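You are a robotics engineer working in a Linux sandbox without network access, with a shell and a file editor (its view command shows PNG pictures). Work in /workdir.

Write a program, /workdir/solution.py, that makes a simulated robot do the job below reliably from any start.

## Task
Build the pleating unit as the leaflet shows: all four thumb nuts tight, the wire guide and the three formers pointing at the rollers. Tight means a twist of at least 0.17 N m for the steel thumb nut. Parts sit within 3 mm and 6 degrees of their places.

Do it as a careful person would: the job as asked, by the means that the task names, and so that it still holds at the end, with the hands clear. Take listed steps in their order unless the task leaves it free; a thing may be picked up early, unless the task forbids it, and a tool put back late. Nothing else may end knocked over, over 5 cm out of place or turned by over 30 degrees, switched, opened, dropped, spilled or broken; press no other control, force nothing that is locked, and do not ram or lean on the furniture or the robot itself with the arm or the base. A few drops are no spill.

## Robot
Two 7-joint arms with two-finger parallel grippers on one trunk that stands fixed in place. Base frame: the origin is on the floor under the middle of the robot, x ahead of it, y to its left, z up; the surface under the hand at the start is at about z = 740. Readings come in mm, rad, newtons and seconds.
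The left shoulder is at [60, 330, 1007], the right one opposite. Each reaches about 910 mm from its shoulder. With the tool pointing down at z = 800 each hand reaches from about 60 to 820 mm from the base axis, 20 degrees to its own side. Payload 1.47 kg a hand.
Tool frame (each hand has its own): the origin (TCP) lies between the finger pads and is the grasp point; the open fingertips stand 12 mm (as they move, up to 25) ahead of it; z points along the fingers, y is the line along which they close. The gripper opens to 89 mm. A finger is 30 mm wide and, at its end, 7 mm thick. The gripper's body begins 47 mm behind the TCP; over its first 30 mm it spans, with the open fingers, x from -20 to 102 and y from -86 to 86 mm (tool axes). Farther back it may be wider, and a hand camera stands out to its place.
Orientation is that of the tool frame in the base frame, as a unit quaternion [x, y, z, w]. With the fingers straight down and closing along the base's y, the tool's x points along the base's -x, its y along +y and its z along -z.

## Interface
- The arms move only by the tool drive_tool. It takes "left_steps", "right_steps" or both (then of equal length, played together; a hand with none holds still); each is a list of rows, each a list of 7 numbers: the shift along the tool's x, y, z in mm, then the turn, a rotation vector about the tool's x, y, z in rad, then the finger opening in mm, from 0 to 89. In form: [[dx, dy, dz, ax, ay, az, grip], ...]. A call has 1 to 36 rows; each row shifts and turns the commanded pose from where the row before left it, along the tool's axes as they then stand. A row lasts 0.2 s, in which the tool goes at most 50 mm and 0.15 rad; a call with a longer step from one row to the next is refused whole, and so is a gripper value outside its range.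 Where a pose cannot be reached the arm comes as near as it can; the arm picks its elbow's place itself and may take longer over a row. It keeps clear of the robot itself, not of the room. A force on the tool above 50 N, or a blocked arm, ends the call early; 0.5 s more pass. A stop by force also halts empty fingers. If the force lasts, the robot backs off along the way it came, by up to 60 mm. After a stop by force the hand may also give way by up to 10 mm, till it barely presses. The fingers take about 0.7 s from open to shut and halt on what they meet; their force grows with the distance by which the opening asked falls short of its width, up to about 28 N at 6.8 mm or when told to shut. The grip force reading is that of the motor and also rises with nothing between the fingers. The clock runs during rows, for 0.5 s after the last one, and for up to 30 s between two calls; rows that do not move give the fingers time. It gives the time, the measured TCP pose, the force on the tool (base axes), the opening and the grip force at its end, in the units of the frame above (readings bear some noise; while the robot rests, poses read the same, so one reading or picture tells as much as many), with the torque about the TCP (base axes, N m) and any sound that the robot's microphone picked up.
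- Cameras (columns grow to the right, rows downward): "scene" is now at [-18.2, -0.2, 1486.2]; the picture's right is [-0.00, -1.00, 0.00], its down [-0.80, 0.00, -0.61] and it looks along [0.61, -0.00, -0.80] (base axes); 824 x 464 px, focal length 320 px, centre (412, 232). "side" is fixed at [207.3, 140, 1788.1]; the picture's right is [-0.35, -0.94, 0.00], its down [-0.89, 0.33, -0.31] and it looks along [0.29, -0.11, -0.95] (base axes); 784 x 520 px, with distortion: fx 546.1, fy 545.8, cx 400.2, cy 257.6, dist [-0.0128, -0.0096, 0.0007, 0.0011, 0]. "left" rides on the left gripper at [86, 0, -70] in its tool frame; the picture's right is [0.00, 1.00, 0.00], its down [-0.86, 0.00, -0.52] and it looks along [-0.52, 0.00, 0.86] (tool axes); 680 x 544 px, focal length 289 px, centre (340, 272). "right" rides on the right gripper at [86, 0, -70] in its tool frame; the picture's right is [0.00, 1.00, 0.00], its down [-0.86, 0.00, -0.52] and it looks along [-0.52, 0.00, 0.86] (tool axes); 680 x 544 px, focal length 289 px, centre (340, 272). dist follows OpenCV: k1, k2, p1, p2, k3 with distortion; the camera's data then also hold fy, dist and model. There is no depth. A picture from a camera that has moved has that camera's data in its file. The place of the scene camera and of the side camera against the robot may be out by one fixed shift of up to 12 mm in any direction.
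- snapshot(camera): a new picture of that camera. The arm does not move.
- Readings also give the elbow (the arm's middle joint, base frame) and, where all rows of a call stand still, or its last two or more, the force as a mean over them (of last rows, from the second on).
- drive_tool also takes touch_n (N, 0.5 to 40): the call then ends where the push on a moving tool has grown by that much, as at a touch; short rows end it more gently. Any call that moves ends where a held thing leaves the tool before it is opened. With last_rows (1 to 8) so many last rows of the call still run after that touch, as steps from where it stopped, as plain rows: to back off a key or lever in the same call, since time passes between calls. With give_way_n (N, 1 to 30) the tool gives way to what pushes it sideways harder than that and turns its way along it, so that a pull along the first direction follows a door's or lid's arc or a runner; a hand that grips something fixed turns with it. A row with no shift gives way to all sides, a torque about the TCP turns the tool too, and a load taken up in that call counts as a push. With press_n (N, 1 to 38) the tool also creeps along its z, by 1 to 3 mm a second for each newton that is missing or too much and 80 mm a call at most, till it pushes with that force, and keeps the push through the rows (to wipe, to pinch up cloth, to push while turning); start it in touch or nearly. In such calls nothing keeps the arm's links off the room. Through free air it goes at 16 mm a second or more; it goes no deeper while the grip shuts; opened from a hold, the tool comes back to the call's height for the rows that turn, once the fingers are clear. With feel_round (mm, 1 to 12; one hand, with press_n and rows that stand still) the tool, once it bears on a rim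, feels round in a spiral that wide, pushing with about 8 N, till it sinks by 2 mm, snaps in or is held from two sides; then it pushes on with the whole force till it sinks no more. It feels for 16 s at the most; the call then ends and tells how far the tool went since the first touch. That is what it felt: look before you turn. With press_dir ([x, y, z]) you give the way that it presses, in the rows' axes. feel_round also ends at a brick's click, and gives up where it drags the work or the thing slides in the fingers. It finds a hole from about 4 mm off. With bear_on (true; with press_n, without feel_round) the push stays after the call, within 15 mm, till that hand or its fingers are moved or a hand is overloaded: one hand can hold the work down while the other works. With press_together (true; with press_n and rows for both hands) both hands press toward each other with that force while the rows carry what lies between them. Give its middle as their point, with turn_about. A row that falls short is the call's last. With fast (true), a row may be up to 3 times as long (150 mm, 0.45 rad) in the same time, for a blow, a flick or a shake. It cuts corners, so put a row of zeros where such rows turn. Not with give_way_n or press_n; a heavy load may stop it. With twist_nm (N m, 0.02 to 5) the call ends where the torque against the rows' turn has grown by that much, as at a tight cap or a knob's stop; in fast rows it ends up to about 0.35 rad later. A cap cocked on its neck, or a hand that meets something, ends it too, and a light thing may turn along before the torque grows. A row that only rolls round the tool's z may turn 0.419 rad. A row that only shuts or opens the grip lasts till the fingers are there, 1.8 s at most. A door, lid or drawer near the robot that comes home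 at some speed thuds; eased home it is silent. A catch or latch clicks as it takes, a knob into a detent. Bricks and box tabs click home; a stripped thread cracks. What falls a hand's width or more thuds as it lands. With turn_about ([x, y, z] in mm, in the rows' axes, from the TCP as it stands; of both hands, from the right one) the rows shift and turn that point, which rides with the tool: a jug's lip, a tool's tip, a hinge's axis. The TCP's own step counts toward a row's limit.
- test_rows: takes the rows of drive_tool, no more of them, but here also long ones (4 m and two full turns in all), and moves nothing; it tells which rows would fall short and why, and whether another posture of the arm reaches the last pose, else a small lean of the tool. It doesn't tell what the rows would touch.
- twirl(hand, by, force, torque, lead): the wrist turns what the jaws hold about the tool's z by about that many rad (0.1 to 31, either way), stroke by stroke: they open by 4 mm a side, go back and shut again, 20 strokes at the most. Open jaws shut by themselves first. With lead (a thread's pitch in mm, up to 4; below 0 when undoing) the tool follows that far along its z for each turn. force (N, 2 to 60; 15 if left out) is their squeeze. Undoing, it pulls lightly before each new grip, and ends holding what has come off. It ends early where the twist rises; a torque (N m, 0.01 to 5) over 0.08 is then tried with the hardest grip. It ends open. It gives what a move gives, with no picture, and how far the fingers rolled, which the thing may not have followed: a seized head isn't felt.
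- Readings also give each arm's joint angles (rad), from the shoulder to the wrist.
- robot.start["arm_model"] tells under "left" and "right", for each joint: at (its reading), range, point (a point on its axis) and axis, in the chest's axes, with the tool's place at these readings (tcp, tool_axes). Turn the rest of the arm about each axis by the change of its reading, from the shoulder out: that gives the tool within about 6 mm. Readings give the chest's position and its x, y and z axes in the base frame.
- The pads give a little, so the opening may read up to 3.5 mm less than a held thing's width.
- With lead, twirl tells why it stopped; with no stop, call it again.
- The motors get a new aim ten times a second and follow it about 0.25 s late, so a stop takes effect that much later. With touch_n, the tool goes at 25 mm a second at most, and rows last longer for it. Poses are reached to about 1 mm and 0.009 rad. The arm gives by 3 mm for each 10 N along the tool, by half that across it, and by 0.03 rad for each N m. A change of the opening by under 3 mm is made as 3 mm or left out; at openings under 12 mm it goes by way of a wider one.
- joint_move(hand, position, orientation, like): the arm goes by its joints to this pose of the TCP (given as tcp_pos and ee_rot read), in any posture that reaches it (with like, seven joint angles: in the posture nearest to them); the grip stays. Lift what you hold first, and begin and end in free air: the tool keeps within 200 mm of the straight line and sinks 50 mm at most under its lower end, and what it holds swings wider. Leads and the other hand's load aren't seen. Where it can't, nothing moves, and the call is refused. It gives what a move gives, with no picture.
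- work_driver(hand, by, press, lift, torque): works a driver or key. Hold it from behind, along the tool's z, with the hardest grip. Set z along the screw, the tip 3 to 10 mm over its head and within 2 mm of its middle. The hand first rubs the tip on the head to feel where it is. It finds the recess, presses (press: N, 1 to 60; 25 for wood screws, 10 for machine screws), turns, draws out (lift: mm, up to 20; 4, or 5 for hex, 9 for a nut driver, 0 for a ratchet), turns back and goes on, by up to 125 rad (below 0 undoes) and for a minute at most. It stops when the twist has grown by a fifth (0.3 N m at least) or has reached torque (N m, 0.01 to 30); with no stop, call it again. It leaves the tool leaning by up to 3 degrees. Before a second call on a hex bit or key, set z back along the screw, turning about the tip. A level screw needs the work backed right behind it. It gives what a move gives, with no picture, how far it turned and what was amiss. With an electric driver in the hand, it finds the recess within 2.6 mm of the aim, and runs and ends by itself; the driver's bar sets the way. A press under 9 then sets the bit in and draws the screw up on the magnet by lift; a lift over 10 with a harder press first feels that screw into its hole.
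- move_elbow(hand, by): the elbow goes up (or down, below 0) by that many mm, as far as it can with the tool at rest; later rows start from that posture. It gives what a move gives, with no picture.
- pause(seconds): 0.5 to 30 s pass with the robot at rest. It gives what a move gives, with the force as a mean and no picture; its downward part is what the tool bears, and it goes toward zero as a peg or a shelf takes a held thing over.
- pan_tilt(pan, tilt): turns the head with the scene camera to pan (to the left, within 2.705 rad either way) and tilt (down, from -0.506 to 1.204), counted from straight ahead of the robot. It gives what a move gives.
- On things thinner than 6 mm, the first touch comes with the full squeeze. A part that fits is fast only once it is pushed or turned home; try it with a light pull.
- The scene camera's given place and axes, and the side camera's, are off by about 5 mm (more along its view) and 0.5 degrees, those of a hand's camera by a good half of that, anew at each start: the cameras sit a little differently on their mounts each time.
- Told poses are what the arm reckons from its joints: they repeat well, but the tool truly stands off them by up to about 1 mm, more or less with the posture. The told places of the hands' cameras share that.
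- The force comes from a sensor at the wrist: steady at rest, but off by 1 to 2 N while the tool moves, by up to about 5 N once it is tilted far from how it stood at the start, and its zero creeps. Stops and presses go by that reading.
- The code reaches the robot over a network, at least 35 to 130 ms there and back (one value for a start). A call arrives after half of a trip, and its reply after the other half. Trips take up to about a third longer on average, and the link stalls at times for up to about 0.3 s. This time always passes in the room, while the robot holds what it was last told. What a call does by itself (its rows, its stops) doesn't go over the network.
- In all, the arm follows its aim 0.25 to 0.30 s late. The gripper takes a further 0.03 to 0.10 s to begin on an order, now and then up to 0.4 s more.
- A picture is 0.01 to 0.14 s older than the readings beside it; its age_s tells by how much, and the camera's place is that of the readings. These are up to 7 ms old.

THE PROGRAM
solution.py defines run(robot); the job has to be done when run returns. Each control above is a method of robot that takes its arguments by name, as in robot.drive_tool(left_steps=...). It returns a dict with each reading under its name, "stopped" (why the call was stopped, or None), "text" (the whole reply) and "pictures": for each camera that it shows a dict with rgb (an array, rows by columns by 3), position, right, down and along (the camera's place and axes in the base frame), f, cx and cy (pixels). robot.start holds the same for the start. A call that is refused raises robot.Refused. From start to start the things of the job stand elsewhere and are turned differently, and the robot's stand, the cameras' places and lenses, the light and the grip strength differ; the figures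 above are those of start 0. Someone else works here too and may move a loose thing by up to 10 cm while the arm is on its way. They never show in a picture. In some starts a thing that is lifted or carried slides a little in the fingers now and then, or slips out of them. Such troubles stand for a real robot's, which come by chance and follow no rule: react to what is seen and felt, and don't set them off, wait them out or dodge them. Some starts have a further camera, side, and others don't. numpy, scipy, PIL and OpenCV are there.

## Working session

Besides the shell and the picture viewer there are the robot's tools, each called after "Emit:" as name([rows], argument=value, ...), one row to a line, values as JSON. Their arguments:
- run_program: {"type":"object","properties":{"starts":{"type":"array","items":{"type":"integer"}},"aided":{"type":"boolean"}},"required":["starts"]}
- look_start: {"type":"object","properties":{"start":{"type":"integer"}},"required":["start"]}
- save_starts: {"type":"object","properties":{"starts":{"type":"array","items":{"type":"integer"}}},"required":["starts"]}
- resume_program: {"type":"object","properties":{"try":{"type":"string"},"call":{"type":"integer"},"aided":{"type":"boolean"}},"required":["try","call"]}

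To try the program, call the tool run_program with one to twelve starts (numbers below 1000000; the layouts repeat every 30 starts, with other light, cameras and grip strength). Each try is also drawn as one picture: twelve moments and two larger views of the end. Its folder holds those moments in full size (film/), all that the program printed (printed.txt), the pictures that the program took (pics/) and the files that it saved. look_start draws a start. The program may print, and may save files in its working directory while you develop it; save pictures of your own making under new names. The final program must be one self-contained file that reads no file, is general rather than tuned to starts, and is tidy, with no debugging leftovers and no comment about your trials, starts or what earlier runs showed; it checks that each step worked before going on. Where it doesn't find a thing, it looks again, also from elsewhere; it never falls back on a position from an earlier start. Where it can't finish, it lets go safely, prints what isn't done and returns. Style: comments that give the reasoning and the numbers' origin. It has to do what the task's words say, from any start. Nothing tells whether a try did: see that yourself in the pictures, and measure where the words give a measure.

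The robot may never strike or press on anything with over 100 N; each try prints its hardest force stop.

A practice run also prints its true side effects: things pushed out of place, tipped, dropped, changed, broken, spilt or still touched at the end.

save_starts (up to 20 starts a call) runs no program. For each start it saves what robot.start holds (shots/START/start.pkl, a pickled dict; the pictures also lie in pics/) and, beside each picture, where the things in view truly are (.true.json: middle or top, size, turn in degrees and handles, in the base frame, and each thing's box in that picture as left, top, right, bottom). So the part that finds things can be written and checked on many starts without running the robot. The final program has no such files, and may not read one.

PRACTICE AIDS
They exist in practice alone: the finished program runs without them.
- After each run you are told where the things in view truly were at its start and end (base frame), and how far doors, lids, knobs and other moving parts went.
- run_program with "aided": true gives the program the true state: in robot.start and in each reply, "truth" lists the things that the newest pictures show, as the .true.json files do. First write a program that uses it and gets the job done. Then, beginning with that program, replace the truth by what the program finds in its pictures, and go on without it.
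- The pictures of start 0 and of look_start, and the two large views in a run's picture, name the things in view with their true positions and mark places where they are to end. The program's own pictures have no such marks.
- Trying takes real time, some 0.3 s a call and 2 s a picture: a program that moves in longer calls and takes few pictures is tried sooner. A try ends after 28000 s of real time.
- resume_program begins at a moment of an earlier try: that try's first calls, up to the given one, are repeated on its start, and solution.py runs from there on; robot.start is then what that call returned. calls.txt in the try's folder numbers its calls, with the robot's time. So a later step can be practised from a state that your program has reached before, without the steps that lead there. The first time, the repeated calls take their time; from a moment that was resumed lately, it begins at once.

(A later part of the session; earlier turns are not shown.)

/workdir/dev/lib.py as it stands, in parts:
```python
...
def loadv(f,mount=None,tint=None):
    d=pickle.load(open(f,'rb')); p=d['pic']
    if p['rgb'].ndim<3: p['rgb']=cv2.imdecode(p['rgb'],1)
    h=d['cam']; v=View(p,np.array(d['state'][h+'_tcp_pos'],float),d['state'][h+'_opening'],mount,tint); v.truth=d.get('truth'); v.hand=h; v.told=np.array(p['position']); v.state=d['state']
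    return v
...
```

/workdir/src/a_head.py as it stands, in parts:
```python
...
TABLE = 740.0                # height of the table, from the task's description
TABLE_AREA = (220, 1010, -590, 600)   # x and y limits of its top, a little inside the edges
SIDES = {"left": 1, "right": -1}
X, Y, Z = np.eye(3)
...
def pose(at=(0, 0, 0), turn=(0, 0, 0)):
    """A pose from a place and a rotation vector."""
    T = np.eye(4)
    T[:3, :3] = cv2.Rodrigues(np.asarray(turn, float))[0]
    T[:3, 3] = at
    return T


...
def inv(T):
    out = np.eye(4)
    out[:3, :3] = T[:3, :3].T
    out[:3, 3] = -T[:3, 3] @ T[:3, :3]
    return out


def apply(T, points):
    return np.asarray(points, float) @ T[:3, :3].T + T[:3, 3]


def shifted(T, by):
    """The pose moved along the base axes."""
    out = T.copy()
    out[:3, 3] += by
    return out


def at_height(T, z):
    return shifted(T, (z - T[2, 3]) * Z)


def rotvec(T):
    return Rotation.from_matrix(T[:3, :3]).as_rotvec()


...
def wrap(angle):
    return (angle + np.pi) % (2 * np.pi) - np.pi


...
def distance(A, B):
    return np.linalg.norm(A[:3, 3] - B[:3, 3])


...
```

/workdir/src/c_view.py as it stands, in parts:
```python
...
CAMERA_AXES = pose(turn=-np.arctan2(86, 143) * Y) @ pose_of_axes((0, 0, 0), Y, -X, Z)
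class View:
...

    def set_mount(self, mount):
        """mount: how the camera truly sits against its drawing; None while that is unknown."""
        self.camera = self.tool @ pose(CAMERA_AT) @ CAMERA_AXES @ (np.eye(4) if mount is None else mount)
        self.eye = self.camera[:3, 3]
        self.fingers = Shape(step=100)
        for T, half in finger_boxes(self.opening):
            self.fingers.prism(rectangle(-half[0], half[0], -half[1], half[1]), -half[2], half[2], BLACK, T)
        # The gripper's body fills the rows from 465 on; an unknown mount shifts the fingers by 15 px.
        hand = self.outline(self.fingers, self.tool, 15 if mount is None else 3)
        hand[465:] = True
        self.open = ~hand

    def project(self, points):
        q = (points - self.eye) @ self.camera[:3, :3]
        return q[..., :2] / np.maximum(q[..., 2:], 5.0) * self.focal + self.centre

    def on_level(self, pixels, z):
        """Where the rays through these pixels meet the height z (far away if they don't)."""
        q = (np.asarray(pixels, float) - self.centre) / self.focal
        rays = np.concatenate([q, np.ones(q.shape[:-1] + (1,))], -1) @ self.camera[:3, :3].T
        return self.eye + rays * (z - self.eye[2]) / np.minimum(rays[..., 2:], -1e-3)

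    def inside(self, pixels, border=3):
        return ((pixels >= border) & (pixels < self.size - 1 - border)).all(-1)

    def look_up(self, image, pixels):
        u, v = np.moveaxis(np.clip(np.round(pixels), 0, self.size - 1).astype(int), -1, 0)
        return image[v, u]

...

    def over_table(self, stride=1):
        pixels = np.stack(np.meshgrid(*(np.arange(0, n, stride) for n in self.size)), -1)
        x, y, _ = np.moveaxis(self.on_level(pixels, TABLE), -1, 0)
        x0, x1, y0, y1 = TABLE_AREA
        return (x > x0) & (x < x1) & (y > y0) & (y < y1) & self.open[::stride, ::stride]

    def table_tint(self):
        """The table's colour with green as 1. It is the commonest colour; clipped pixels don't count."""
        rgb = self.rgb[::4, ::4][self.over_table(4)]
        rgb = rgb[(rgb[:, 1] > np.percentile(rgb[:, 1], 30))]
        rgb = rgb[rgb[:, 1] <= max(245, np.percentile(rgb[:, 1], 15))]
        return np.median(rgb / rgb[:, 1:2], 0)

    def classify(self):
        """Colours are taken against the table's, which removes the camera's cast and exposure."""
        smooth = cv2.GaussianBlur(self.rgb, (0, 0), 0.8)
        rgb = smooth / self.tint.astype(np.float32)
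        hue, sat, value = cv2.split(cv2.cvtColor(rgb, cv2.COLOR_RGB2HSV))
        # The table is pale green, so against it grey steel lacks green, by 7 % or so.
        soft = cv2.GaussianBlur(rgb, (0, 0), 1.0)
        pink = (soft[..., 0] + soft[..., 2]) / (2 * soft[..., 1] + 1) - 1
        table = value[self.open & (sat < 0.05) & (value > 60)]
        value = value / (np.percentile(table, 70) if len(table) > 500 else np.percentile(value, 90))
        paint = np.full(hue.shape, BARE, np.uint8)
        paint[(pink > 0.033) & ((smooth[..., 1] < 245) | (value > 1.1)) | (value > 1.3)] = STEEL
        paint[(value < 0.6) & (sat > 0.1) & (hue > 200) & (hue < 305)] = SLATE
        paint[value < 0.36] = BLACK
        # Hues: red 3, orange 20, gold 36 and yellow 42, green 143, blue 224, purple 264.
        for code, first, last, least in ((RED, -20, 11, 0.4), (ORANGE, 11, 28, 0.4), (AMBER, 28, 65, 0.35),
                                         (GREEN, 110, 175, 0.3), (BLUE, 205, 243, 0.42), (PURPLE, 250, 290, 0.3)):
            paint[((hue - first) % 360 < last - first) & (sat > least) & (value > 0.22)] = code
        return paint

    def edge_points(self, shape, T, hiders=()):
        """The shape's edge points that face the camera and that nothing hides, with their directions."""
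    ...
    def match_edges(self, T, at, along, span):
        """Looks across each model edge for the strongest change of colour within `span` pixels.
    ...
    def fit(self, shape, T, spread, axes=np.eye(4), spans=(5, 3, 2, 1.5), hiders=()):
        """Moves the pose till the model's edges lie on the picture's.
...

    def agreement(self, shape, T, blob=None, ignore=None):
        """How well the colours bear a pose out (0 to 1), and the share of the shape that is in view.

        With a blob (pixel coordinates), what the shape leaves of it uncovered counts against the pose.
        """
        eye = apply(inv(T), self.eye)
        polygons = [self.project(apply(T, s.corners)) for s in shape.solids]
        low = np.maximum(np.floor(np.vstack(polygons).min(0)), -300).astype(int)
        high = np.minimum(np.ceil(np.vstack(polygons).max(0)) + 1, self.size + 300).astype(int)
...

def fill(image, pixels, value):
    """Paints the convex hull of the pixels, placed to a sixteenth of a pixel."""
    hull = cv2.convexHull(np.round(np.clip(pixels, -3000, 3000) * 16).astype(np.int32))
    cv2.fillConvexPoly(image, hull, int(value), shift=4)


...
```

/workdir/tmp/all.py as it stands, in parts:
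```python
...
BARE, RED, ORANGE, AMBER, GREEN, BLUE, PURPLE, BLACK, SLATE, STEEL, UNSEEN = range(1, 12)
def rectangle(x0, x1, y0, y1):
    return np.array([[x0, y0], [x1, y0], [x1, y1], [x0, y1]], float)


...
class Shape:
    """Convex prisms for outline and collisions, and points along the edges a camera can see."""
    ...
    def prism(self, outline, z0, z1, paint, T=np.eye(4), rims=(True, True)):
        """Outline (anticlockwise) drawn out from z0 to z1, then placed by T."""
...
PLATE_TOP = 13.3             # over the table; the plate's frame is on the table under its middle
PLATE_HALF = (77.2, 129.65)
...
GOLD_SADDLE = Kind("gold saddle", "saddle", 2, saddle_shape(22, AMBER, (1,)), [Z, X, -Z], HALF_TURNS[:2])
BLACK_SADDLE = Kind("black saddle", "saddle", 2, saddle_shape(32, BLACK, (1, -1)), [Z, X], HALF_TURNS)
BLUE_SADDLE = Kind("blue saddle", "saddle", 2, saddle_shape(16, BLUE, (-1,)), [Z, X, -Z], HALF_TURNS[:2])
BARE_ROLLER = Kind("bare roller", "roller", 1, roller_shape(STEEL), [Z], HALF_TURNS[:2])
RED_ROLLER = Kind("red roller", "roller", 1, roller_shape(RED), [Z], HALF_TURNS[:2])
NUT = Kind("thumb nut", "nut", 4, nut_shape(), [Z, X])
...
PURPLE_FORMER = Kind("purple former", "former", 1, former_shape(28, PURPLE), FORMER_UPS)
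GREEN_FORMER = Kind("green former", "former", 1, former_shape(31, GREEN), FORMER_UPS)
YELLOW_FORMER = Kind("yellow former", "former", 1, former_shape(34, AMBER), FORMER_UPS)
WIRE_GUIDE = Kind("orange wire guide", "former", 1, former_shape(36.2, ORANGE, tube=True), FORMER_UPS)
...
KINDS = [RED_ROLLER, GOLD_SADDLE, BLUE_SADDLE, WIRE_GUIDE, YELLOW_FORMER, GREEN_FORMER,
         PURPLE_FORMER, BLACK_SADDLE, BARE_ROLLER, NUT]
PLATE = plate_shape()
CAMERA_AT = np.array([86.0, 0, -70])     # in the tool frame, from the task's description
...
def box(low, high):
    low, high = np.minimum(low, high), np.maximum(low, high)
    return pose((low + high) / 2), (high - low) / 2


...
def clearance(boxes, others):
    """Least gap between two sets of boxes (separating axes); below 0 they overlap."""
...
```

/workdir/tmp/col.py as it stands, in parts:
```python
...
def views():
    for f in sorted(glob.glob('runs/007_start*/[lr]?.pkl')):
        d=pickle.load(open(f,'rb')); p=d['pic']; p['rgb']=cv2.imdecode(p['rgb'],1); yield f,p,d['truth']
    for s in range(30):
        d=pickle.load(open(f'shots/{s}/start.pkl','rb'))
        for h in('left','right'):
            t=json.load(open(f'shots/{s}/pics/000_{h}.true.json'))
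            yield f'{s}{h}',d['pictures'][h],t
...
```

```bash
cd /workdir; python - <<'E'
s=open('src/c_view.py').read()
a=s.index("    def agreement("); b=s.index("def fill(")
s=s[:a]+'''    def render(self, shape, T, scale=1.0):
        """The colour classes that the shape would show, on a canvas of its own, and that canvas's corner."""
        eye = apply(inv(T), self.eye)
        polygons = [np.clip(self.project(apply(T, s.corners)), -300, 980) for s in shape.solids]
        low = np.floor(np.vstack(polygons).min(0)) - 5
        size = np.ceil((np.vstack(polygons).max(0) + 5 - low) * scale).astype(int)
        drawn = np.zeros(size[::-1], np.uint8)
        main = shape.solids[0]
        faces = main.planes[main.planes[:, :3] @ eye > main.planes[:, 3]]
        # Another solid is in front of the main one if it lies beyond a face that the eye sees.
        ahead = [(s.corners @ faces[:, :3].T > faces[:, 3] - 0.1).all(0).any() for s in shape.solids]
        for k in sorted(range(len(ahead)), key=lambda k: (bool(ahead[k]), k == 0)):
            fill(drawn, (polygons[k] - low) * scale, shape.solids[k].paint)
            for ring, normal in shape.holes if k == 0 else ():
                if (eye - ring[0]) @ normal > 0:
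                    fill(drawn, (self.project(apply(T, ring)) - low) * scale, BLACK)
        return drawn, low

    def window(self, image, low, size, scale=1.0):
        """A piece of a class image, from the corner `low` on; UNSEEN beyond the picture."""
        M = np.array([[1 / scale, 0, low[0]], [0, 1 / scale, low[1]]])
        return cv2.warpAffine(image, M, tuple(int(n) for n in size), borderValue=UNSEEN,
                              flags=cv2.INTER_NEAREST | cv2.WARP_INVERSE_MAP)

    def agreement(self, shape, T, classes=None):
        """Shares of the shape: in its right colour, shown as bare table or plate, and in view.

        Its own colour spilling over the outline counts against the first.
        """
        drawn, low = self.render(shape, T)
        classes = np.where(self.open, self.paint, UNSEEN).astype(np.uint8) if classes is None else classes
        shown = self.window(classes, low, drawn.shape[::-1])
        body = (drawn > 0).astype(np.uint8)
        seen = (body > 0) & (shown != UNSEEN)
        if not seen.any():
            return 0.0, 0.0, 0.0
        ring = cv2.dilate(body, np.ones((9, 9))) > cv2.dilate(body, np.ones((5, 5)))
        paint = shape.solids[0].paint
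        right = (shown == drawn) | (drawn == BLACK) & (shown == paint)     # a far hole blurs away
        spill = np.mean(shown[ring] == paint)
        return (right[seen].mean() - 0.5 * spill, np.isin(shown[seen], (BARE, SLATE)).mean(),
                seen.sum() / body.sum())

    def slide(self, shape, T, classes, blob_area, reach):
        """Shifts a guessed pose level, by up to `reach` mm, to where its colours fit best."""
        per_mm = self.focal / ((T[:3, 3] - self.eye) @ self.camera[:3, 2])
        scale = min(1.0, 0.6 / per_mm)
        drawn, low = self.render(shape, T, scale)
        margin = int(reach * per_mm * scale) + 1
        shown = self.window(classes, low - margin / scale, np.add(drawn.shape[::-1], 2 * margin), scale)

        def overlap(a, b):
            return cv2.matchTemplate(a.astype(np.float32), b.astype(np.float32), cv2.TM_CCORR)

        paint = shape.solids[0].paint
        covered = overlap(shown == paint, drawn == paint)
        right = covered + sum(overlap(shown == p, drawn == p) for p in {STEEL, BLACK} - {paint} if p in drawn)
        union = np.count_nonzero(drawn) - 0.7 * overlap(shown == UNSEEN, drawn > 0)
        score = right / (union + np.maximum(blob_area * scale ** 2 - covered, 0))
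        _, best, _, where = cv2.minMaxLoc(score)
        pixel = self.project(T[:3, 3]) + (np.array(where) - margin) / scale
        return best, shifted(T, self.on_level(pixel, T[2, 3]) - T[:3, 3])


'''+s[b:]
s=s.replace("pink > 0.033","pink > 0.024")
s=s.replace('''    def over_table(self, stride=1):
        pixels = np.stack(np.meshgrid(*(np.arange(0, n, stride) for n in self.size)), -1)
        x, y, _ = np.moveaxis(self.on_level(pixels, TABLE), -1, 0)
        x0, x1, y0, y1 = TABLE_AREA
        return (x > x0) & (x < x1) & (y > y0) & (y < y1) & self.open[::stride, ::stride]
''','''    def showing(self, area):
        """Mask of the pixels that look at this piece (x0, x1, y0, y1) of the table."""
        x, y, _ = np.moveaxis(self.on_level(np.indices(self.size).T, TABLE), -1, 0)
        return (x > area[0]) & (x < area[1]) & (y > area[2]) & (y < area[3]) & self.open
''')
s=s.replace("rgb = self.rgb[::4, ::4][self.over_table(4)]","rgb = self.rgb[self.showing((300, 780, -480, 560))]")
open('src/c_view.py','w').write(s)
s=open('src/a_head.py').read()
s=s.replace("TABLE_AREA = (220, 1010, -590, 600)   # x and y limits of its top, a little inside the edges\n","")
open('src/a_head.py','w').write(s)
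E
cat > src/d_world.py <<'E'
# ---------------------------------------------------------------- the things on the table

LEAFLET = Shape().prism(rectangle(0, 12, -212, 212), 0, 305, STEEL)   # A3 on a board; origin at its foot
LEAFLET_LEAN = 0.52
# The rack's two slots are 68 mm apart and hold a roller's axis 24 mm over the table.
RACK = Shape().prism(rectangle(-66, 66, -56, 56), 0, 20, STEEL)
RACK_SLOT, RACK_AXIS = 34.0, 24.0


def find_plate(views):
    """The plate's rough pose: the one big slate-coloured patch in a map made from the views."""
    x, y = np.meshgrid(np.arange(330, 900, 3.0), np.arange(-400, 500, 3.0))
    grid = np.stack([x, y, np.full(x.shape, TABLE + PLATE_TOP)], -1)
    votes = np.zeros(x.shape)
    for view in views:
        pixels = view.project(grid)
        paint = view.look_up(view.paint, pixels)
        seen = view.inside(pixels) & view.look_up(view.open, pixels)
        votes += seen * ((paint == SLATE) - 1.0 * (paint == BARE))
    mask = cv2.morphologyEx((votes > 0).astype(np.uint8), cv2.MORPH_CLOSE, np.ones((5, 5)))
    count, labels, stats, _ = cv2.connectedComponentsWithStats(cv2.morphologyEx(mask, cv2.MORPH_OPEN, np.ones((9, 9))))
    for k in 1 + np.argsort(-stats[1:count, cv2.CC_STAT_AREA]):
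        middle, sides, angle = cv2.minAreaRect(grid[labels == k][:, :2].astype(np.float32))
        if np.allclose(sorted(sides), 2 * np.array(PLATE_HALF), atol=25):
            yaw = np.radians(angle + 90 * (sides[0] > sides[1]))
            return pose((*middle, TABLE), wrap(2 * yaw) / 2 * Z)   # the pegs are on the robot's side
    return None


def find_leaflet(views, plate):
    """The leaflet stands behind the plate: white just inside its edges, bare table just outside."""
    along, up = np.linspace(-205, 205, 30), np.linspace(8, 120, 12)
    probes = [np.vstack([np.column_stack([0 * along + min(d, 0), along, 0 * along + max(d, 0)])]
                        + [np.column_stack([0 * up, 0 * up + s * (210 - d), up]) for s in (-1, 1)])
              for d in (5, -6)]
    grid = np.stack(np.meshgrid(np.arange(150, 330, 3), np.arange(-120, 121, 5), [0]), -1).reshape(-1, 3)
    best = (-np.inf, None)
    for yaw in np.arange(-0.16, 0.161, 0.02):
        lean = pose(turn=yaw * Z) @ pose(turn=LEAFLET_LEAN * Y)
        score = 0
        for probe, wanted in zip(probes, (STEEL, BARE)):
            points = apply(plate, grid[:, None] + apply(lean, probe))
            for view in views:
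                pixels = view.project(points)
                score = score + (view.inside(pixels) & view.look_up(view.open & (view.paint == wanted), pixels)).sum(1)
        if score.max() > best[0]:
            best = (score.max(), plate @ shifted(lean, grid[score.argmax()]))
    return best[1]


def calibrate(views, plate):
    """Finds how one hand's camera truly sits, from views of the plate at several turns of the hand.

    The mount is off by about 3 mm and 0.3 degrees, each told pose by a few tenths of a mm.
    Gives the mount, the plate's pose as this arm reckons it, and the median miss in pixels.
    """
    spread = np.r_[[8, 8, 0.05], [4] * 3, [0.008] * 3, np.tile([0.3] * 3 + [0.001] * 3, len(views))]

    def unpack(x):
        x = x * spread
        T = pose(plate[:3, 3] + (x[0], x[1], 0), rotvec(plate) + x[2] * Z)
        return T, pose(x[3:6], x[6:9]), [pose(d[:3], d[3:]) for d in x[9:].reshape(-1, 6)]

    def misses(x):
        T, mount, slips = unpack(x)
        out = []
        for view, slip, (at, normal, found) in zip(views, slips, matches):
            view.place(mount @ slip)
            out.append(((found - view.project(apply(T, at))) * normal).sum(1))
        return np.concatenate(out)

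    def cost(x):
        scale = max(0.3, span / 5)
        miss = misses(x) / scale
        return np.r_[np.sign(miss) * np.sqrt(np.log1p(miss ** 2)) * scale, 0.5 * x]

    x = np.zeros(len(spread))
    for span in (16, 10, 6, 3, 2, 1.5):
        T, mount, slips = unpack(x)
        matches = []
        for view, slip in zip(views, slips):
            view.place(mount @ slip)
            at, along = view.edge_points(PLATE, T)
            if span > 3:     # at first only the outline, which nothing else resembles
                outline = np.max(abs(at[:, :2]) - PLATE_HALF, 1) > -1
                at, along = at[outline], along[outline]
            normal, found, slope = view.match_edges(T, at, along, span)
            matches.append((at[slope > 8], normal[slope > 8], found[slope > 8]))
        x = least_squares(cost, x, max_nfev=8).x
    T, mount, _ = unpack(x)
    return mount, T, np.median(abs(misses(x)))


@dataclass(eq=False)
class Part:
    kind: Kind
    T: np.ndarray
    rest: int = 0            # index into kind.rests; 0 is the right way up
    quality: float = 0.0
    view: View = None        # the last view that bore it out
    stamp: int = 0

    def boxes(self):
        return self.kind.shape.boxes(self.T)


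class World:
    """What is known of the table: plate, leaflet, rack, the loose parts and the fitted ones."""

    def __init__(self, plate, leaflet):
        self.plate, self.leaflet, self.rack = plate, leaflet, None
        self.loose, self.fitted = [], []
        self.clock = 0

    def area(self, margin=0):
        """The table's top, which is 1200 x 840 mm with the plate in its middle."""
        x, y = self.plate[:2, 3]
        return x - 400 + margin, x + 410 - margin, y - 588 + margin, y + 588 - margin

    def floor(self, at):
        on_plate = (abs(apply(inv(self.plate), at)[:2]) < PLATE_HALF).all()
        return TABLE + PLATE_TOP * on_plate

    def of_kind(self, kind):
        return [p for p in self.loose if p.kind is kind]

    def obstacles(self, but=None):
        boxes = PLATE.boxes(self.plate) + LEAFLET.boxes(self.leaflet)
        if self.rack is not None:
            boxes += RACK.boxes(self.rack)
        return boxes + [b for p in self.loose + self.fitted if p is not but for b in p.boxes()]

    def read(self, view, held=None):
        """Updates the loose parts from a view: follows the known ones, then explains what is left."""
        self.clock += 1
        classes = np.where(view.showing(self.area()), view.paint, UNSEEN).astype(np.uint8)
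        posts = Shape()
        posts.solids = PLATE.solids[1:]
        known = view.outline(LEAFLET, self.leaflet, 6) | view.outline(posts, self.plate, 3)
        known |= view.outline(PLATE, self.plate, 3) & ~cv2.erode(
            view.outline(PLATE, self.plate).astype(np.uint8), np.ones((7, 7))).astype(bool) & (view.paint == STEEL)
        for part in self.fitted + ([held] if held else []):
            known |= view.outline(part.kind.shape, part.T, 4)
        classes[known] = UNSEEN
        for kind in KINDS:
            if kind is NUT and self.rack is not None:
                classes[view.outline(RACK, self.rack) & (classes == STEEL)] = UNSEEN
            for part in self.of_kind(kind):
                self.follow(view, part, classes)
            fitted = sum(p.kind is kind for p in self.fitted + ([held] if held else []))
            if fitted < kind.count:
                self.search(view, kind, classes)
            # More of a kind than there are: the one longest unseen has been moved.
            for part in sorted(self.of_kind(kind), key=lambda p: (-p.stamp, -p.quality))[kind.count - fitted:]:
                self.loose.remove(part)
            for part in self.of_kind(kind):
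                classes[view.outline(kind.shape, part.T, 2)] = UNSEEN
                if kind.family == "roller" and self.rack is None:
                    self.note_rack(part)

    def note_rack(self, roller):
        """A roller at rack height tells where the rack is: the bare one has the nearer slot."""
        if abs(roller.T[2, 3] - TABLE - RACK_AXIS) < 3.5:
            across = roller.T[:3, 1] * np.sign(roller.T[0, 1])
            towards = 1 if roller.kind is BARE_ROLLER else -1
            self.rack = at_height(shifted(roller.T, towards * RACK_SLOT * across), TABLE)

    def judge(self, view, kind, T, classes, spans=(5, 3, 2, 1.5)):
        """Refines a resting pose; gives it with its quality (0 to 1) and its share in view."""
        if kind.family == "roller":      # it may lie on the rack, so height and slope are free too
            T, support = view.fit(kind.shape, T, (5, 5, 6, 0, 0.02, 0.1), T, spans)
        else:
            T, support = view.fit(kind.shape, T, (5, 5, 0, 0, 0, 0.15), spans=spans)
        right, _, share = view.agreement(kind.shape, T, classes)
        return T, (right + support) / 2 if min(right, support) > 0.4 else 0.0, share

    def follow(self, view, part, classes):
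        shape = part.kind.shape
        right, bare, share = view.agreement(shape, part.T, classes)
        if share < 0.5:
            return
        T, quality, _ = self.judge(view, part.kind, part.T, classes) if right > 0.3 else (None, 0, 0)
        if quality > max(0.6, part.quality - 0.2):
            part.T, part.quality, part.view, part.stamp = T, quality, view, self.clock
            classes[view.outline(shape, T, 2)] = UNSEEN
        elif bare > 0.5:
            self.loose.remove(part)

    def search(self, view, kind, classes):
        """Tries the kind's resting poses on each unexplained patch of its colour."""
        mask = (classes == kind.paint).astype(np.uint8)
        if kind.paint in (STEEL, BLACK):     # drop the thin rims that blur draws round other things
            mask = cv2.morphologyEx(cv2.morphologyEx(mask, cv2.MORPH_OPEN, np.ones((3, 3))),
                                    cv2.MORPH_CLOSE, np.ones((3, 3)))
        else:                                # a blade or tube may cut a block's patch in two
            mask = cv2.morphologyEx(mask, cv2.MORPH_CLOSE, np.ones((9, 9)))
        count, labels, stats, middles = cv2.connectedComponentsWithStats(mask)
        least, most = {"roller": (2500, 16000), "saddle": (600, 6000), "nut": (200, 2500),
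                       "former": (100, 2500)}[kind.family]     # mm^2 that such a patch can have
        for k in 1 + np.argsort(-stats[1:count, cv2.CC_STAT_AREA]):
            at = view.on_level(middles[k], TABLE + 15)
            depth = (at - view.eye) @ view.camera[:3, 2]
            area = np.count_nonzero(classes[labels == k] == kind.paint)
            if depth < 520 and least < area * (depth / view.focal) ** 2 < most:
                self.explain(view, kind, classes, middles[k], area)

    def explain(self, view, kind, classes, pixel, area):
        shape, found = kind.shape, []
        reach = 45 if kind.family == "roller" else 16
        for rest, R in enumerate(kind.rests):
            lift = (R @ shape.solids[0].box[0])[:3, 3]
            floor = self.floor(view.on_level(pixel, TABLE + 20)) + 5 * (kind.family == "roller")
            at = view.on_level(pixel, floor + lift[2])
            turn = 2 * np.pi if len(kind.twins) == 1 or rest == 1 else np.pi
            yaws = [0.0] if kind is NUT and rest == 0 else np.arange(0, turn, 0.08 if reach > 20 else 0.2)
            guesses = [view.slide(shape, pose(at, yaw * Z) @ shifted(R, -lift), classes, area, reach) for yaw in yaws]
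            for _, T in sorted(guesses, key=lambda g: -g[0])[:3]:
                score, T = view.slide(shape, T, classes, area, 6)
                if score > 0.25:
                    T, quality, share = self.judge(view, kind, T, classes, (7, 4, 3, 2, 1.5))
                    if share > 0.65:     # parts are seldom fallen over, so that takes better evidence
                        found.append((quality - 0.03 * (rest > 0), Part(kind, T, rest, quality, view, self.clock)))
        if found:
            new = max(found, key=lambda f: f[0])[1]
            if new.quality > 0.62:
                self.loose = [p for p in self.loose if p.stamp == self.clock or clearance(p.boxes(), new.boxes()) > -4]
                self.loose.append(new)
                classes[view.outline(shape, new.T, 2)] = UNSEEN


E
python - <<'E'
s=open('/workdir/src/c_view.py').read()
s=s.replace('''        self.camera = self.tool @ pose(CAMERA_AT) @ CAMERA_AXES @ (np.eye(4) if mount is None else mount)
        self.eye = self.camera[:3, 3]
''','''        self.place(np.eye(4) if mount is None else mount)
''')
s=s.replace('''    def set_mount(self, mount):''','''    def place(self, mount):
        self.camera = self.tool @ pose(CAMERA_AT) @ CAMERA_AXES @ mount
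        self.eye = self.camera[:3, 3]

    def set_mount(self, mount):''')
open('/workdir/src/c_view.py','w').write(s)
E
cat >> dev/lib.py <<'E'
NAMES={'gold saddle':GOLD_SADDLE,'black saddle':BLACK_SADDLE,'blue saddle':BLUE_SADDLE,'bare metal roller':BARE_ROLLER,'red rubber roller':RED_ROLLER,'steel thumb nut':NUT,'purple pleat former':PURPLE_FORMER,'green pleat former':GREEN_FORMER,'yellow pleat former':YELLOW_FORMER,'orange wire guide':WIRE_GUIDE}
def truthT(t):
    k=NAMES[t['name']]; T=pose(t['centre'],np.radians(t['yaw'])*Z)
    if k.family=='former': T=at_height(T@pose((0,-19.,0)),t['foot_top_z'][0])
    return k,T
def compare(W,truth,verbose=False):
    left=list(W.loose); out=[]; E=[]
    for t in truth:
        k,T=truthT(t); c=[p for p in left if p.kind is k and distance(p.T,T)<15]
        if not c: out.append(f'MISS {k.name} {T[:2,3]}'); continue
        p=c[0]; left.remove(p); a=0 if k is NUT else min(np.linalg.norm(rotvec(inv(T)@p.T@w)) for w in k.twins); d=distance(p.T,T); E.append((d,p.quality))
        if verbose or d>4 or a>.08 or p.rest: out.append(f'{k.name} d={p.T[:3,3]-T[:3,3]} a={a:.2f} rest={p.rest} q={p.quality:.2f}')
    out+=[f'EXTRA {p.kind.name} {p.T[:2,3]} q={p.quality:.2f} rest={p.rest}' for p in left]
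    E=np.array(E); return f'n={len(E)} dmed={np.median(E[:,0]):.1f} qmin={E[:,1].min():.2f} qmed={np.median(E[:,1]):.2f} '+'; '.join(out)
E
cat > tmp/t4.py <<'E'
exec(open('dev/lib.py').read())
for s in map(int,sys.argv[1:]):
    t=time.time();V=[loadv(f'runs/007_start{s}/{n}.pkl') for n in('l0','r0','l1','r1','l2','r2')]
    P=find_plate(V); t1=time.time(); Lf=find_leaflet([V[1],V[4]],P); W=World(P,Lf); t2=time.time()
    truth={}
    for v in V:
        W.read(v)
        for x in v.truth: truth[x['name'],tuple(x['centre'])]=x
    print(s,P[:2,3],round(rotvec(P)[2],3),Lf[:2,3],f'{t1-t:.1f} {t2-t1:.1f} {time.time()-t2:.1f}',compare(W,truth.values()))
E
python tmp/t4.py 0 1 2 4 5 6 8 9 10 11
```

```text
0 [603.    0.5] 0.0 [828.   35.5] 0.6 0.8 5.0 n=16 dmed=3.5 qmin=0.72 qmed=0.85 gold saddle d=[ 4.02 -3.02  0.  ] a=0.00 rest=0 q=0.89; bare roller d=[ 3.69  0.67 -6.03] a=0.00 rest=0 q=0.79; red roller d=[ 2.96 -1.4  -6.  ] a=0.02 rest=0 q=0.90; blue saddle d=[ 4.16 -2.13  0.  ] a=0.00 rest=0 q=0.86; green former d=[-3.57  1.9   0.  ] a=0.00 rest=0 q=0.79; purple former d=[-3.88  2.01  0.  ] a=0.07 rest=0 q=0.72
1 [600.   2.] 0.0 [813. -18.] 0.6 0.8 5.9 n=16 dmed=3.3 qmin=0.66 qmed=0.87 bare roller d=[ 1.08  4.34 -6.74] a=0.03 rest=0 q=0.66; black saddle d=[-0.82  3.99  0.  ] a=0.01 rest=0 q=0.94; red roller d=[-1.07  2.29 -7.55] a=0.01 rest=0 q=0.89; thumb nut d=[-0.11  4.27  0.  ] a=0.00 rest=0 q=0.80
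2 [603.    0.5] 0.0 [825.   -9.5] 0.6 0.8 5.4 n=16 dmed=2.2 qmin=0.66 qmed=0.82 red roller d=[ 2.8   5.64 -3.36] a=0.01 rest=0 q=0.90; blue saddle d=[-0.71  4.78  0.  ] a=0.01 rest=0 q=0.82
4 [601.52   1.79] -0.014 [817.43  -6.16] 0.5 0.8 4.7 n=14 dmed=4.4 qmin=0.66 qmed=0.87 gold saddle d=[0.66 4.   0.  ] a=0.00 rest=0 q=0.89; gold saddle d=[-3.86 -1.44  0.  ] a=0.00 rest=0 q=0.91; bare roller d=[ 5.3   9.95 -3.83] a=0.04 rest=0 q=0.66; red roller d=[ 2.22  5.72 -1.69] a=0.01 rest=0 q=0.90; orange wire guide d=[-4.31 -2.63  0.  ] a=0.02 rest=0 q=0.77; yellow former d=[-4.87 -3.66  0.  ] a=0.01 rest=0 q=0.82; green former d=[-5.58 -3.23  0.  ] a=0.00 rest=0 q=0.76; MISS purple former [ 637.34 -208.93]; thumb nut d=[-4.02 -1.72  0.  ] a=0.00 rest=0 q=0.69; thumb nut d=[-3.97 -1.98  0.  ] a=0.00 rest=0 q=0.76; thumb nut d=[-4.63 -2.02  0.  ] a=0.00 rest=0 q=0.85; MISS thumb nut [ 556. -319.]
5 [601.5  99.5] 0.0 [820.5  49.5] 0.5 0.8 6.3 n=15 dmed=5.6 qmin=0.63 qmed=0.81 gold saddle d=[ 6.   -1.92  0.  ] a=0.01 rest=0 q=0.94; bare roller d=[ 1.31 12.6  -5.63] a=0.02 rest=0 q=0.63; red roller d=[ 1.47  7.53 -5.71] a=0.00 rest=0 q=0.88; blue saddle d=[ 7.23 -1.68  0.  ] a=0.00 rest=0 q=0.89; MISS orange wire guide [ 885.64 -174.27]; green former d=[ 7.12 -3.39  0.  ] a=0.02 rest=0 q=0.79; thumb nut d=[ 5.21 -2.06  0.  ] a=0.00 rest=0 q=0.69; thumb nut d=[ 3.19 -3.12  0.  ] a=0.00 rest=0 q=0.77; thumb nut d=[ 7.75 -3.07  0.  ] a=0.00 rest=0 q=0.73; thumb nut d=[ 6.99 -3.15  0.  ] a=0.00 rest=0 q=0.91
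6 [600.  -1.] 0.0 [810.  14.] 0.6 0.8 5.2 n=16 dmed=2.6 qmin=0.62 qmed=0.85 bare roller d=[ 1.64 -1.11 -5.43] a=0.05 rest=0 q=0.62; red roller d=[-0.5   3.02 -8.53] a=0.01 rest=0 q=0.88; blue saddle d=[-1.61 -4.77  0.  ] a=0.00 rest=0 q=0.83; yellow former d=[-4.69  0.    0.  ] a=0.03 rest=0 q=0.86
8 [603.   48.5] 0.0 [762.    3.5] 0.5 0.6 4.4 n=14 dmed=2.3 qmin=0.62 qmed=0.87 gold saddle d=[ 1.32 -5.5   0.  ] a=0.00 rest=0 q=0.81; bare roller d=[ 2.94 -4.08 -3.52] a=0.03 rest=0 q=0.62; red roller d=[ 2.26  5.51 -8.43] a=0.01 rest=0 q=0.91; blue saddle d=[ 2.1  -3.49  0.  ] a=0.01 rest=0 q=0.80; MISS thumb nut [ 594. -165.]; MISS thumb nut [ 510. -288.]; EXTRA thumb nut [948.33 356.75] q=0.69 rest=1; EXTRA thumb nut [830.7  277.17] q=0.82 rest=1
9 [651.  47.] 0.0 [855.  -8.] 0.4 0.7 4.3 n=16 dmed=3.1 qmin=0.64 qmed=0.85 gold saddle d=[-1.31 -4.7   0.  ] a=0.00 rest=0 q=0.82; gold saddle d=[-3.85 -3.61  0.  ] a=0.01 rest=0 q=0.94; bare roller d=[4.88 0.27 0.03] a=0.04 rest=0 q=0.64; black saddle d=[-1.4  -4.55  0.  ] a=0.02 rest=0 q=0.81; red roller d=[ 1.37 -2.67 -6.46] a=0.01 rest=0 q=0.89; blue saddle d=[-1.45 -4.25  0.  ] a=0.01 rest=0 q=0.85; thumb nut d=[-2.34 -3.4   0.  ] a=0.00 rest=0 q=0.78
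10 [598.5 101. ] 0.0 [826.5  41. ] 0.5 0.7 5.4 n=14 dmed=6.2 qmin=0.68 qmed=0.85 gold saddle d=[-7.82  4.81  0.  ] a=0.00 rest=0 q=0.71; gold saddle d=[-3.95  4.84  0.  ] a=0.01 rest=0 q=0.89; bare roller d=[-2.64 -5.43  3.02] a=0.03 rest=0 q=0.68; black saddle d=[-6.29  0.42  0.  ] a=0.00 rest=0 q=0.87; black saddle d=[-4.96  4.54  0.  ] a=0.01 rest=0 q=0.85; red roller d=[-3.92  7.37 -3.21] a=0.01 rest=0 q=0.89; blue saddle d=[-4.64  2.38  0.  ] a=0.01 rest=0 q=0.88; blue saddle d=[-4.65  4.03  0.  ] a=0.01 rest=0 q=0.85; orange wire guide d=[-3.27  5.21  0.  ] a=0.01 rest=0 q=0.82; green former d=[-3.81  4.72  0.  ] a=0.01 rest=0 q=0.78; purple former d=[-3.09  4.57  0.  ] a=0.01 rest=0 q=0.80; MISS thumb nut [ 615. -133.]; MISS thumb nut [ 587. -247.]; thumb nut d=[-3.85  5.17  0.  ] a=0.00 rest=0 q=0.85; EXTRA thumb nut [948.24 357.44] q=0.63 rest=1; EXTRA thumb nut [826.83 272.11] q=0.79 rest=1
11 [598.5  98. ] 0.0 [811.5 123. ] 0.5 0.7 4.5 n=14 dmed=4.6 qmin=0.61 qmed=0.83 gold saddle d=[-7.3  -4.47  0.  ] a=0.01 rest=0 q=0.88; bare roller d=[ 4.75  1.56 -7.23] a=0.03 rest=0 q=0.61; black saddle d=[-3.68 -7.32  0.  ] a=0.01 rest=0 q=0.85; red roller d=[ -1.16   5.38 -10.7 ] a=0.00 rest=0 q=0.91; blue saddle d=[-1.61 -5.43  0.  ] a=0.01 rest=0 q=0.88; yellow former d=[-7.1  -0.58  0.  ] a=0.00 rest=0 q=0.76; MISS purple former [ 738.56 -119.9 ]; thumb nut d=[-4.54  1.46  0.  ] a=0.00 rest=0 q=0.74; MISS thumb nut [ 639. -111.]; thumb nut d=[ 3.78 -2.41  0.  ] a=0.00 rest=0 q=0.72; EXTRA thumb nut [669.12 358.71] q=0.81 rest=1
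```

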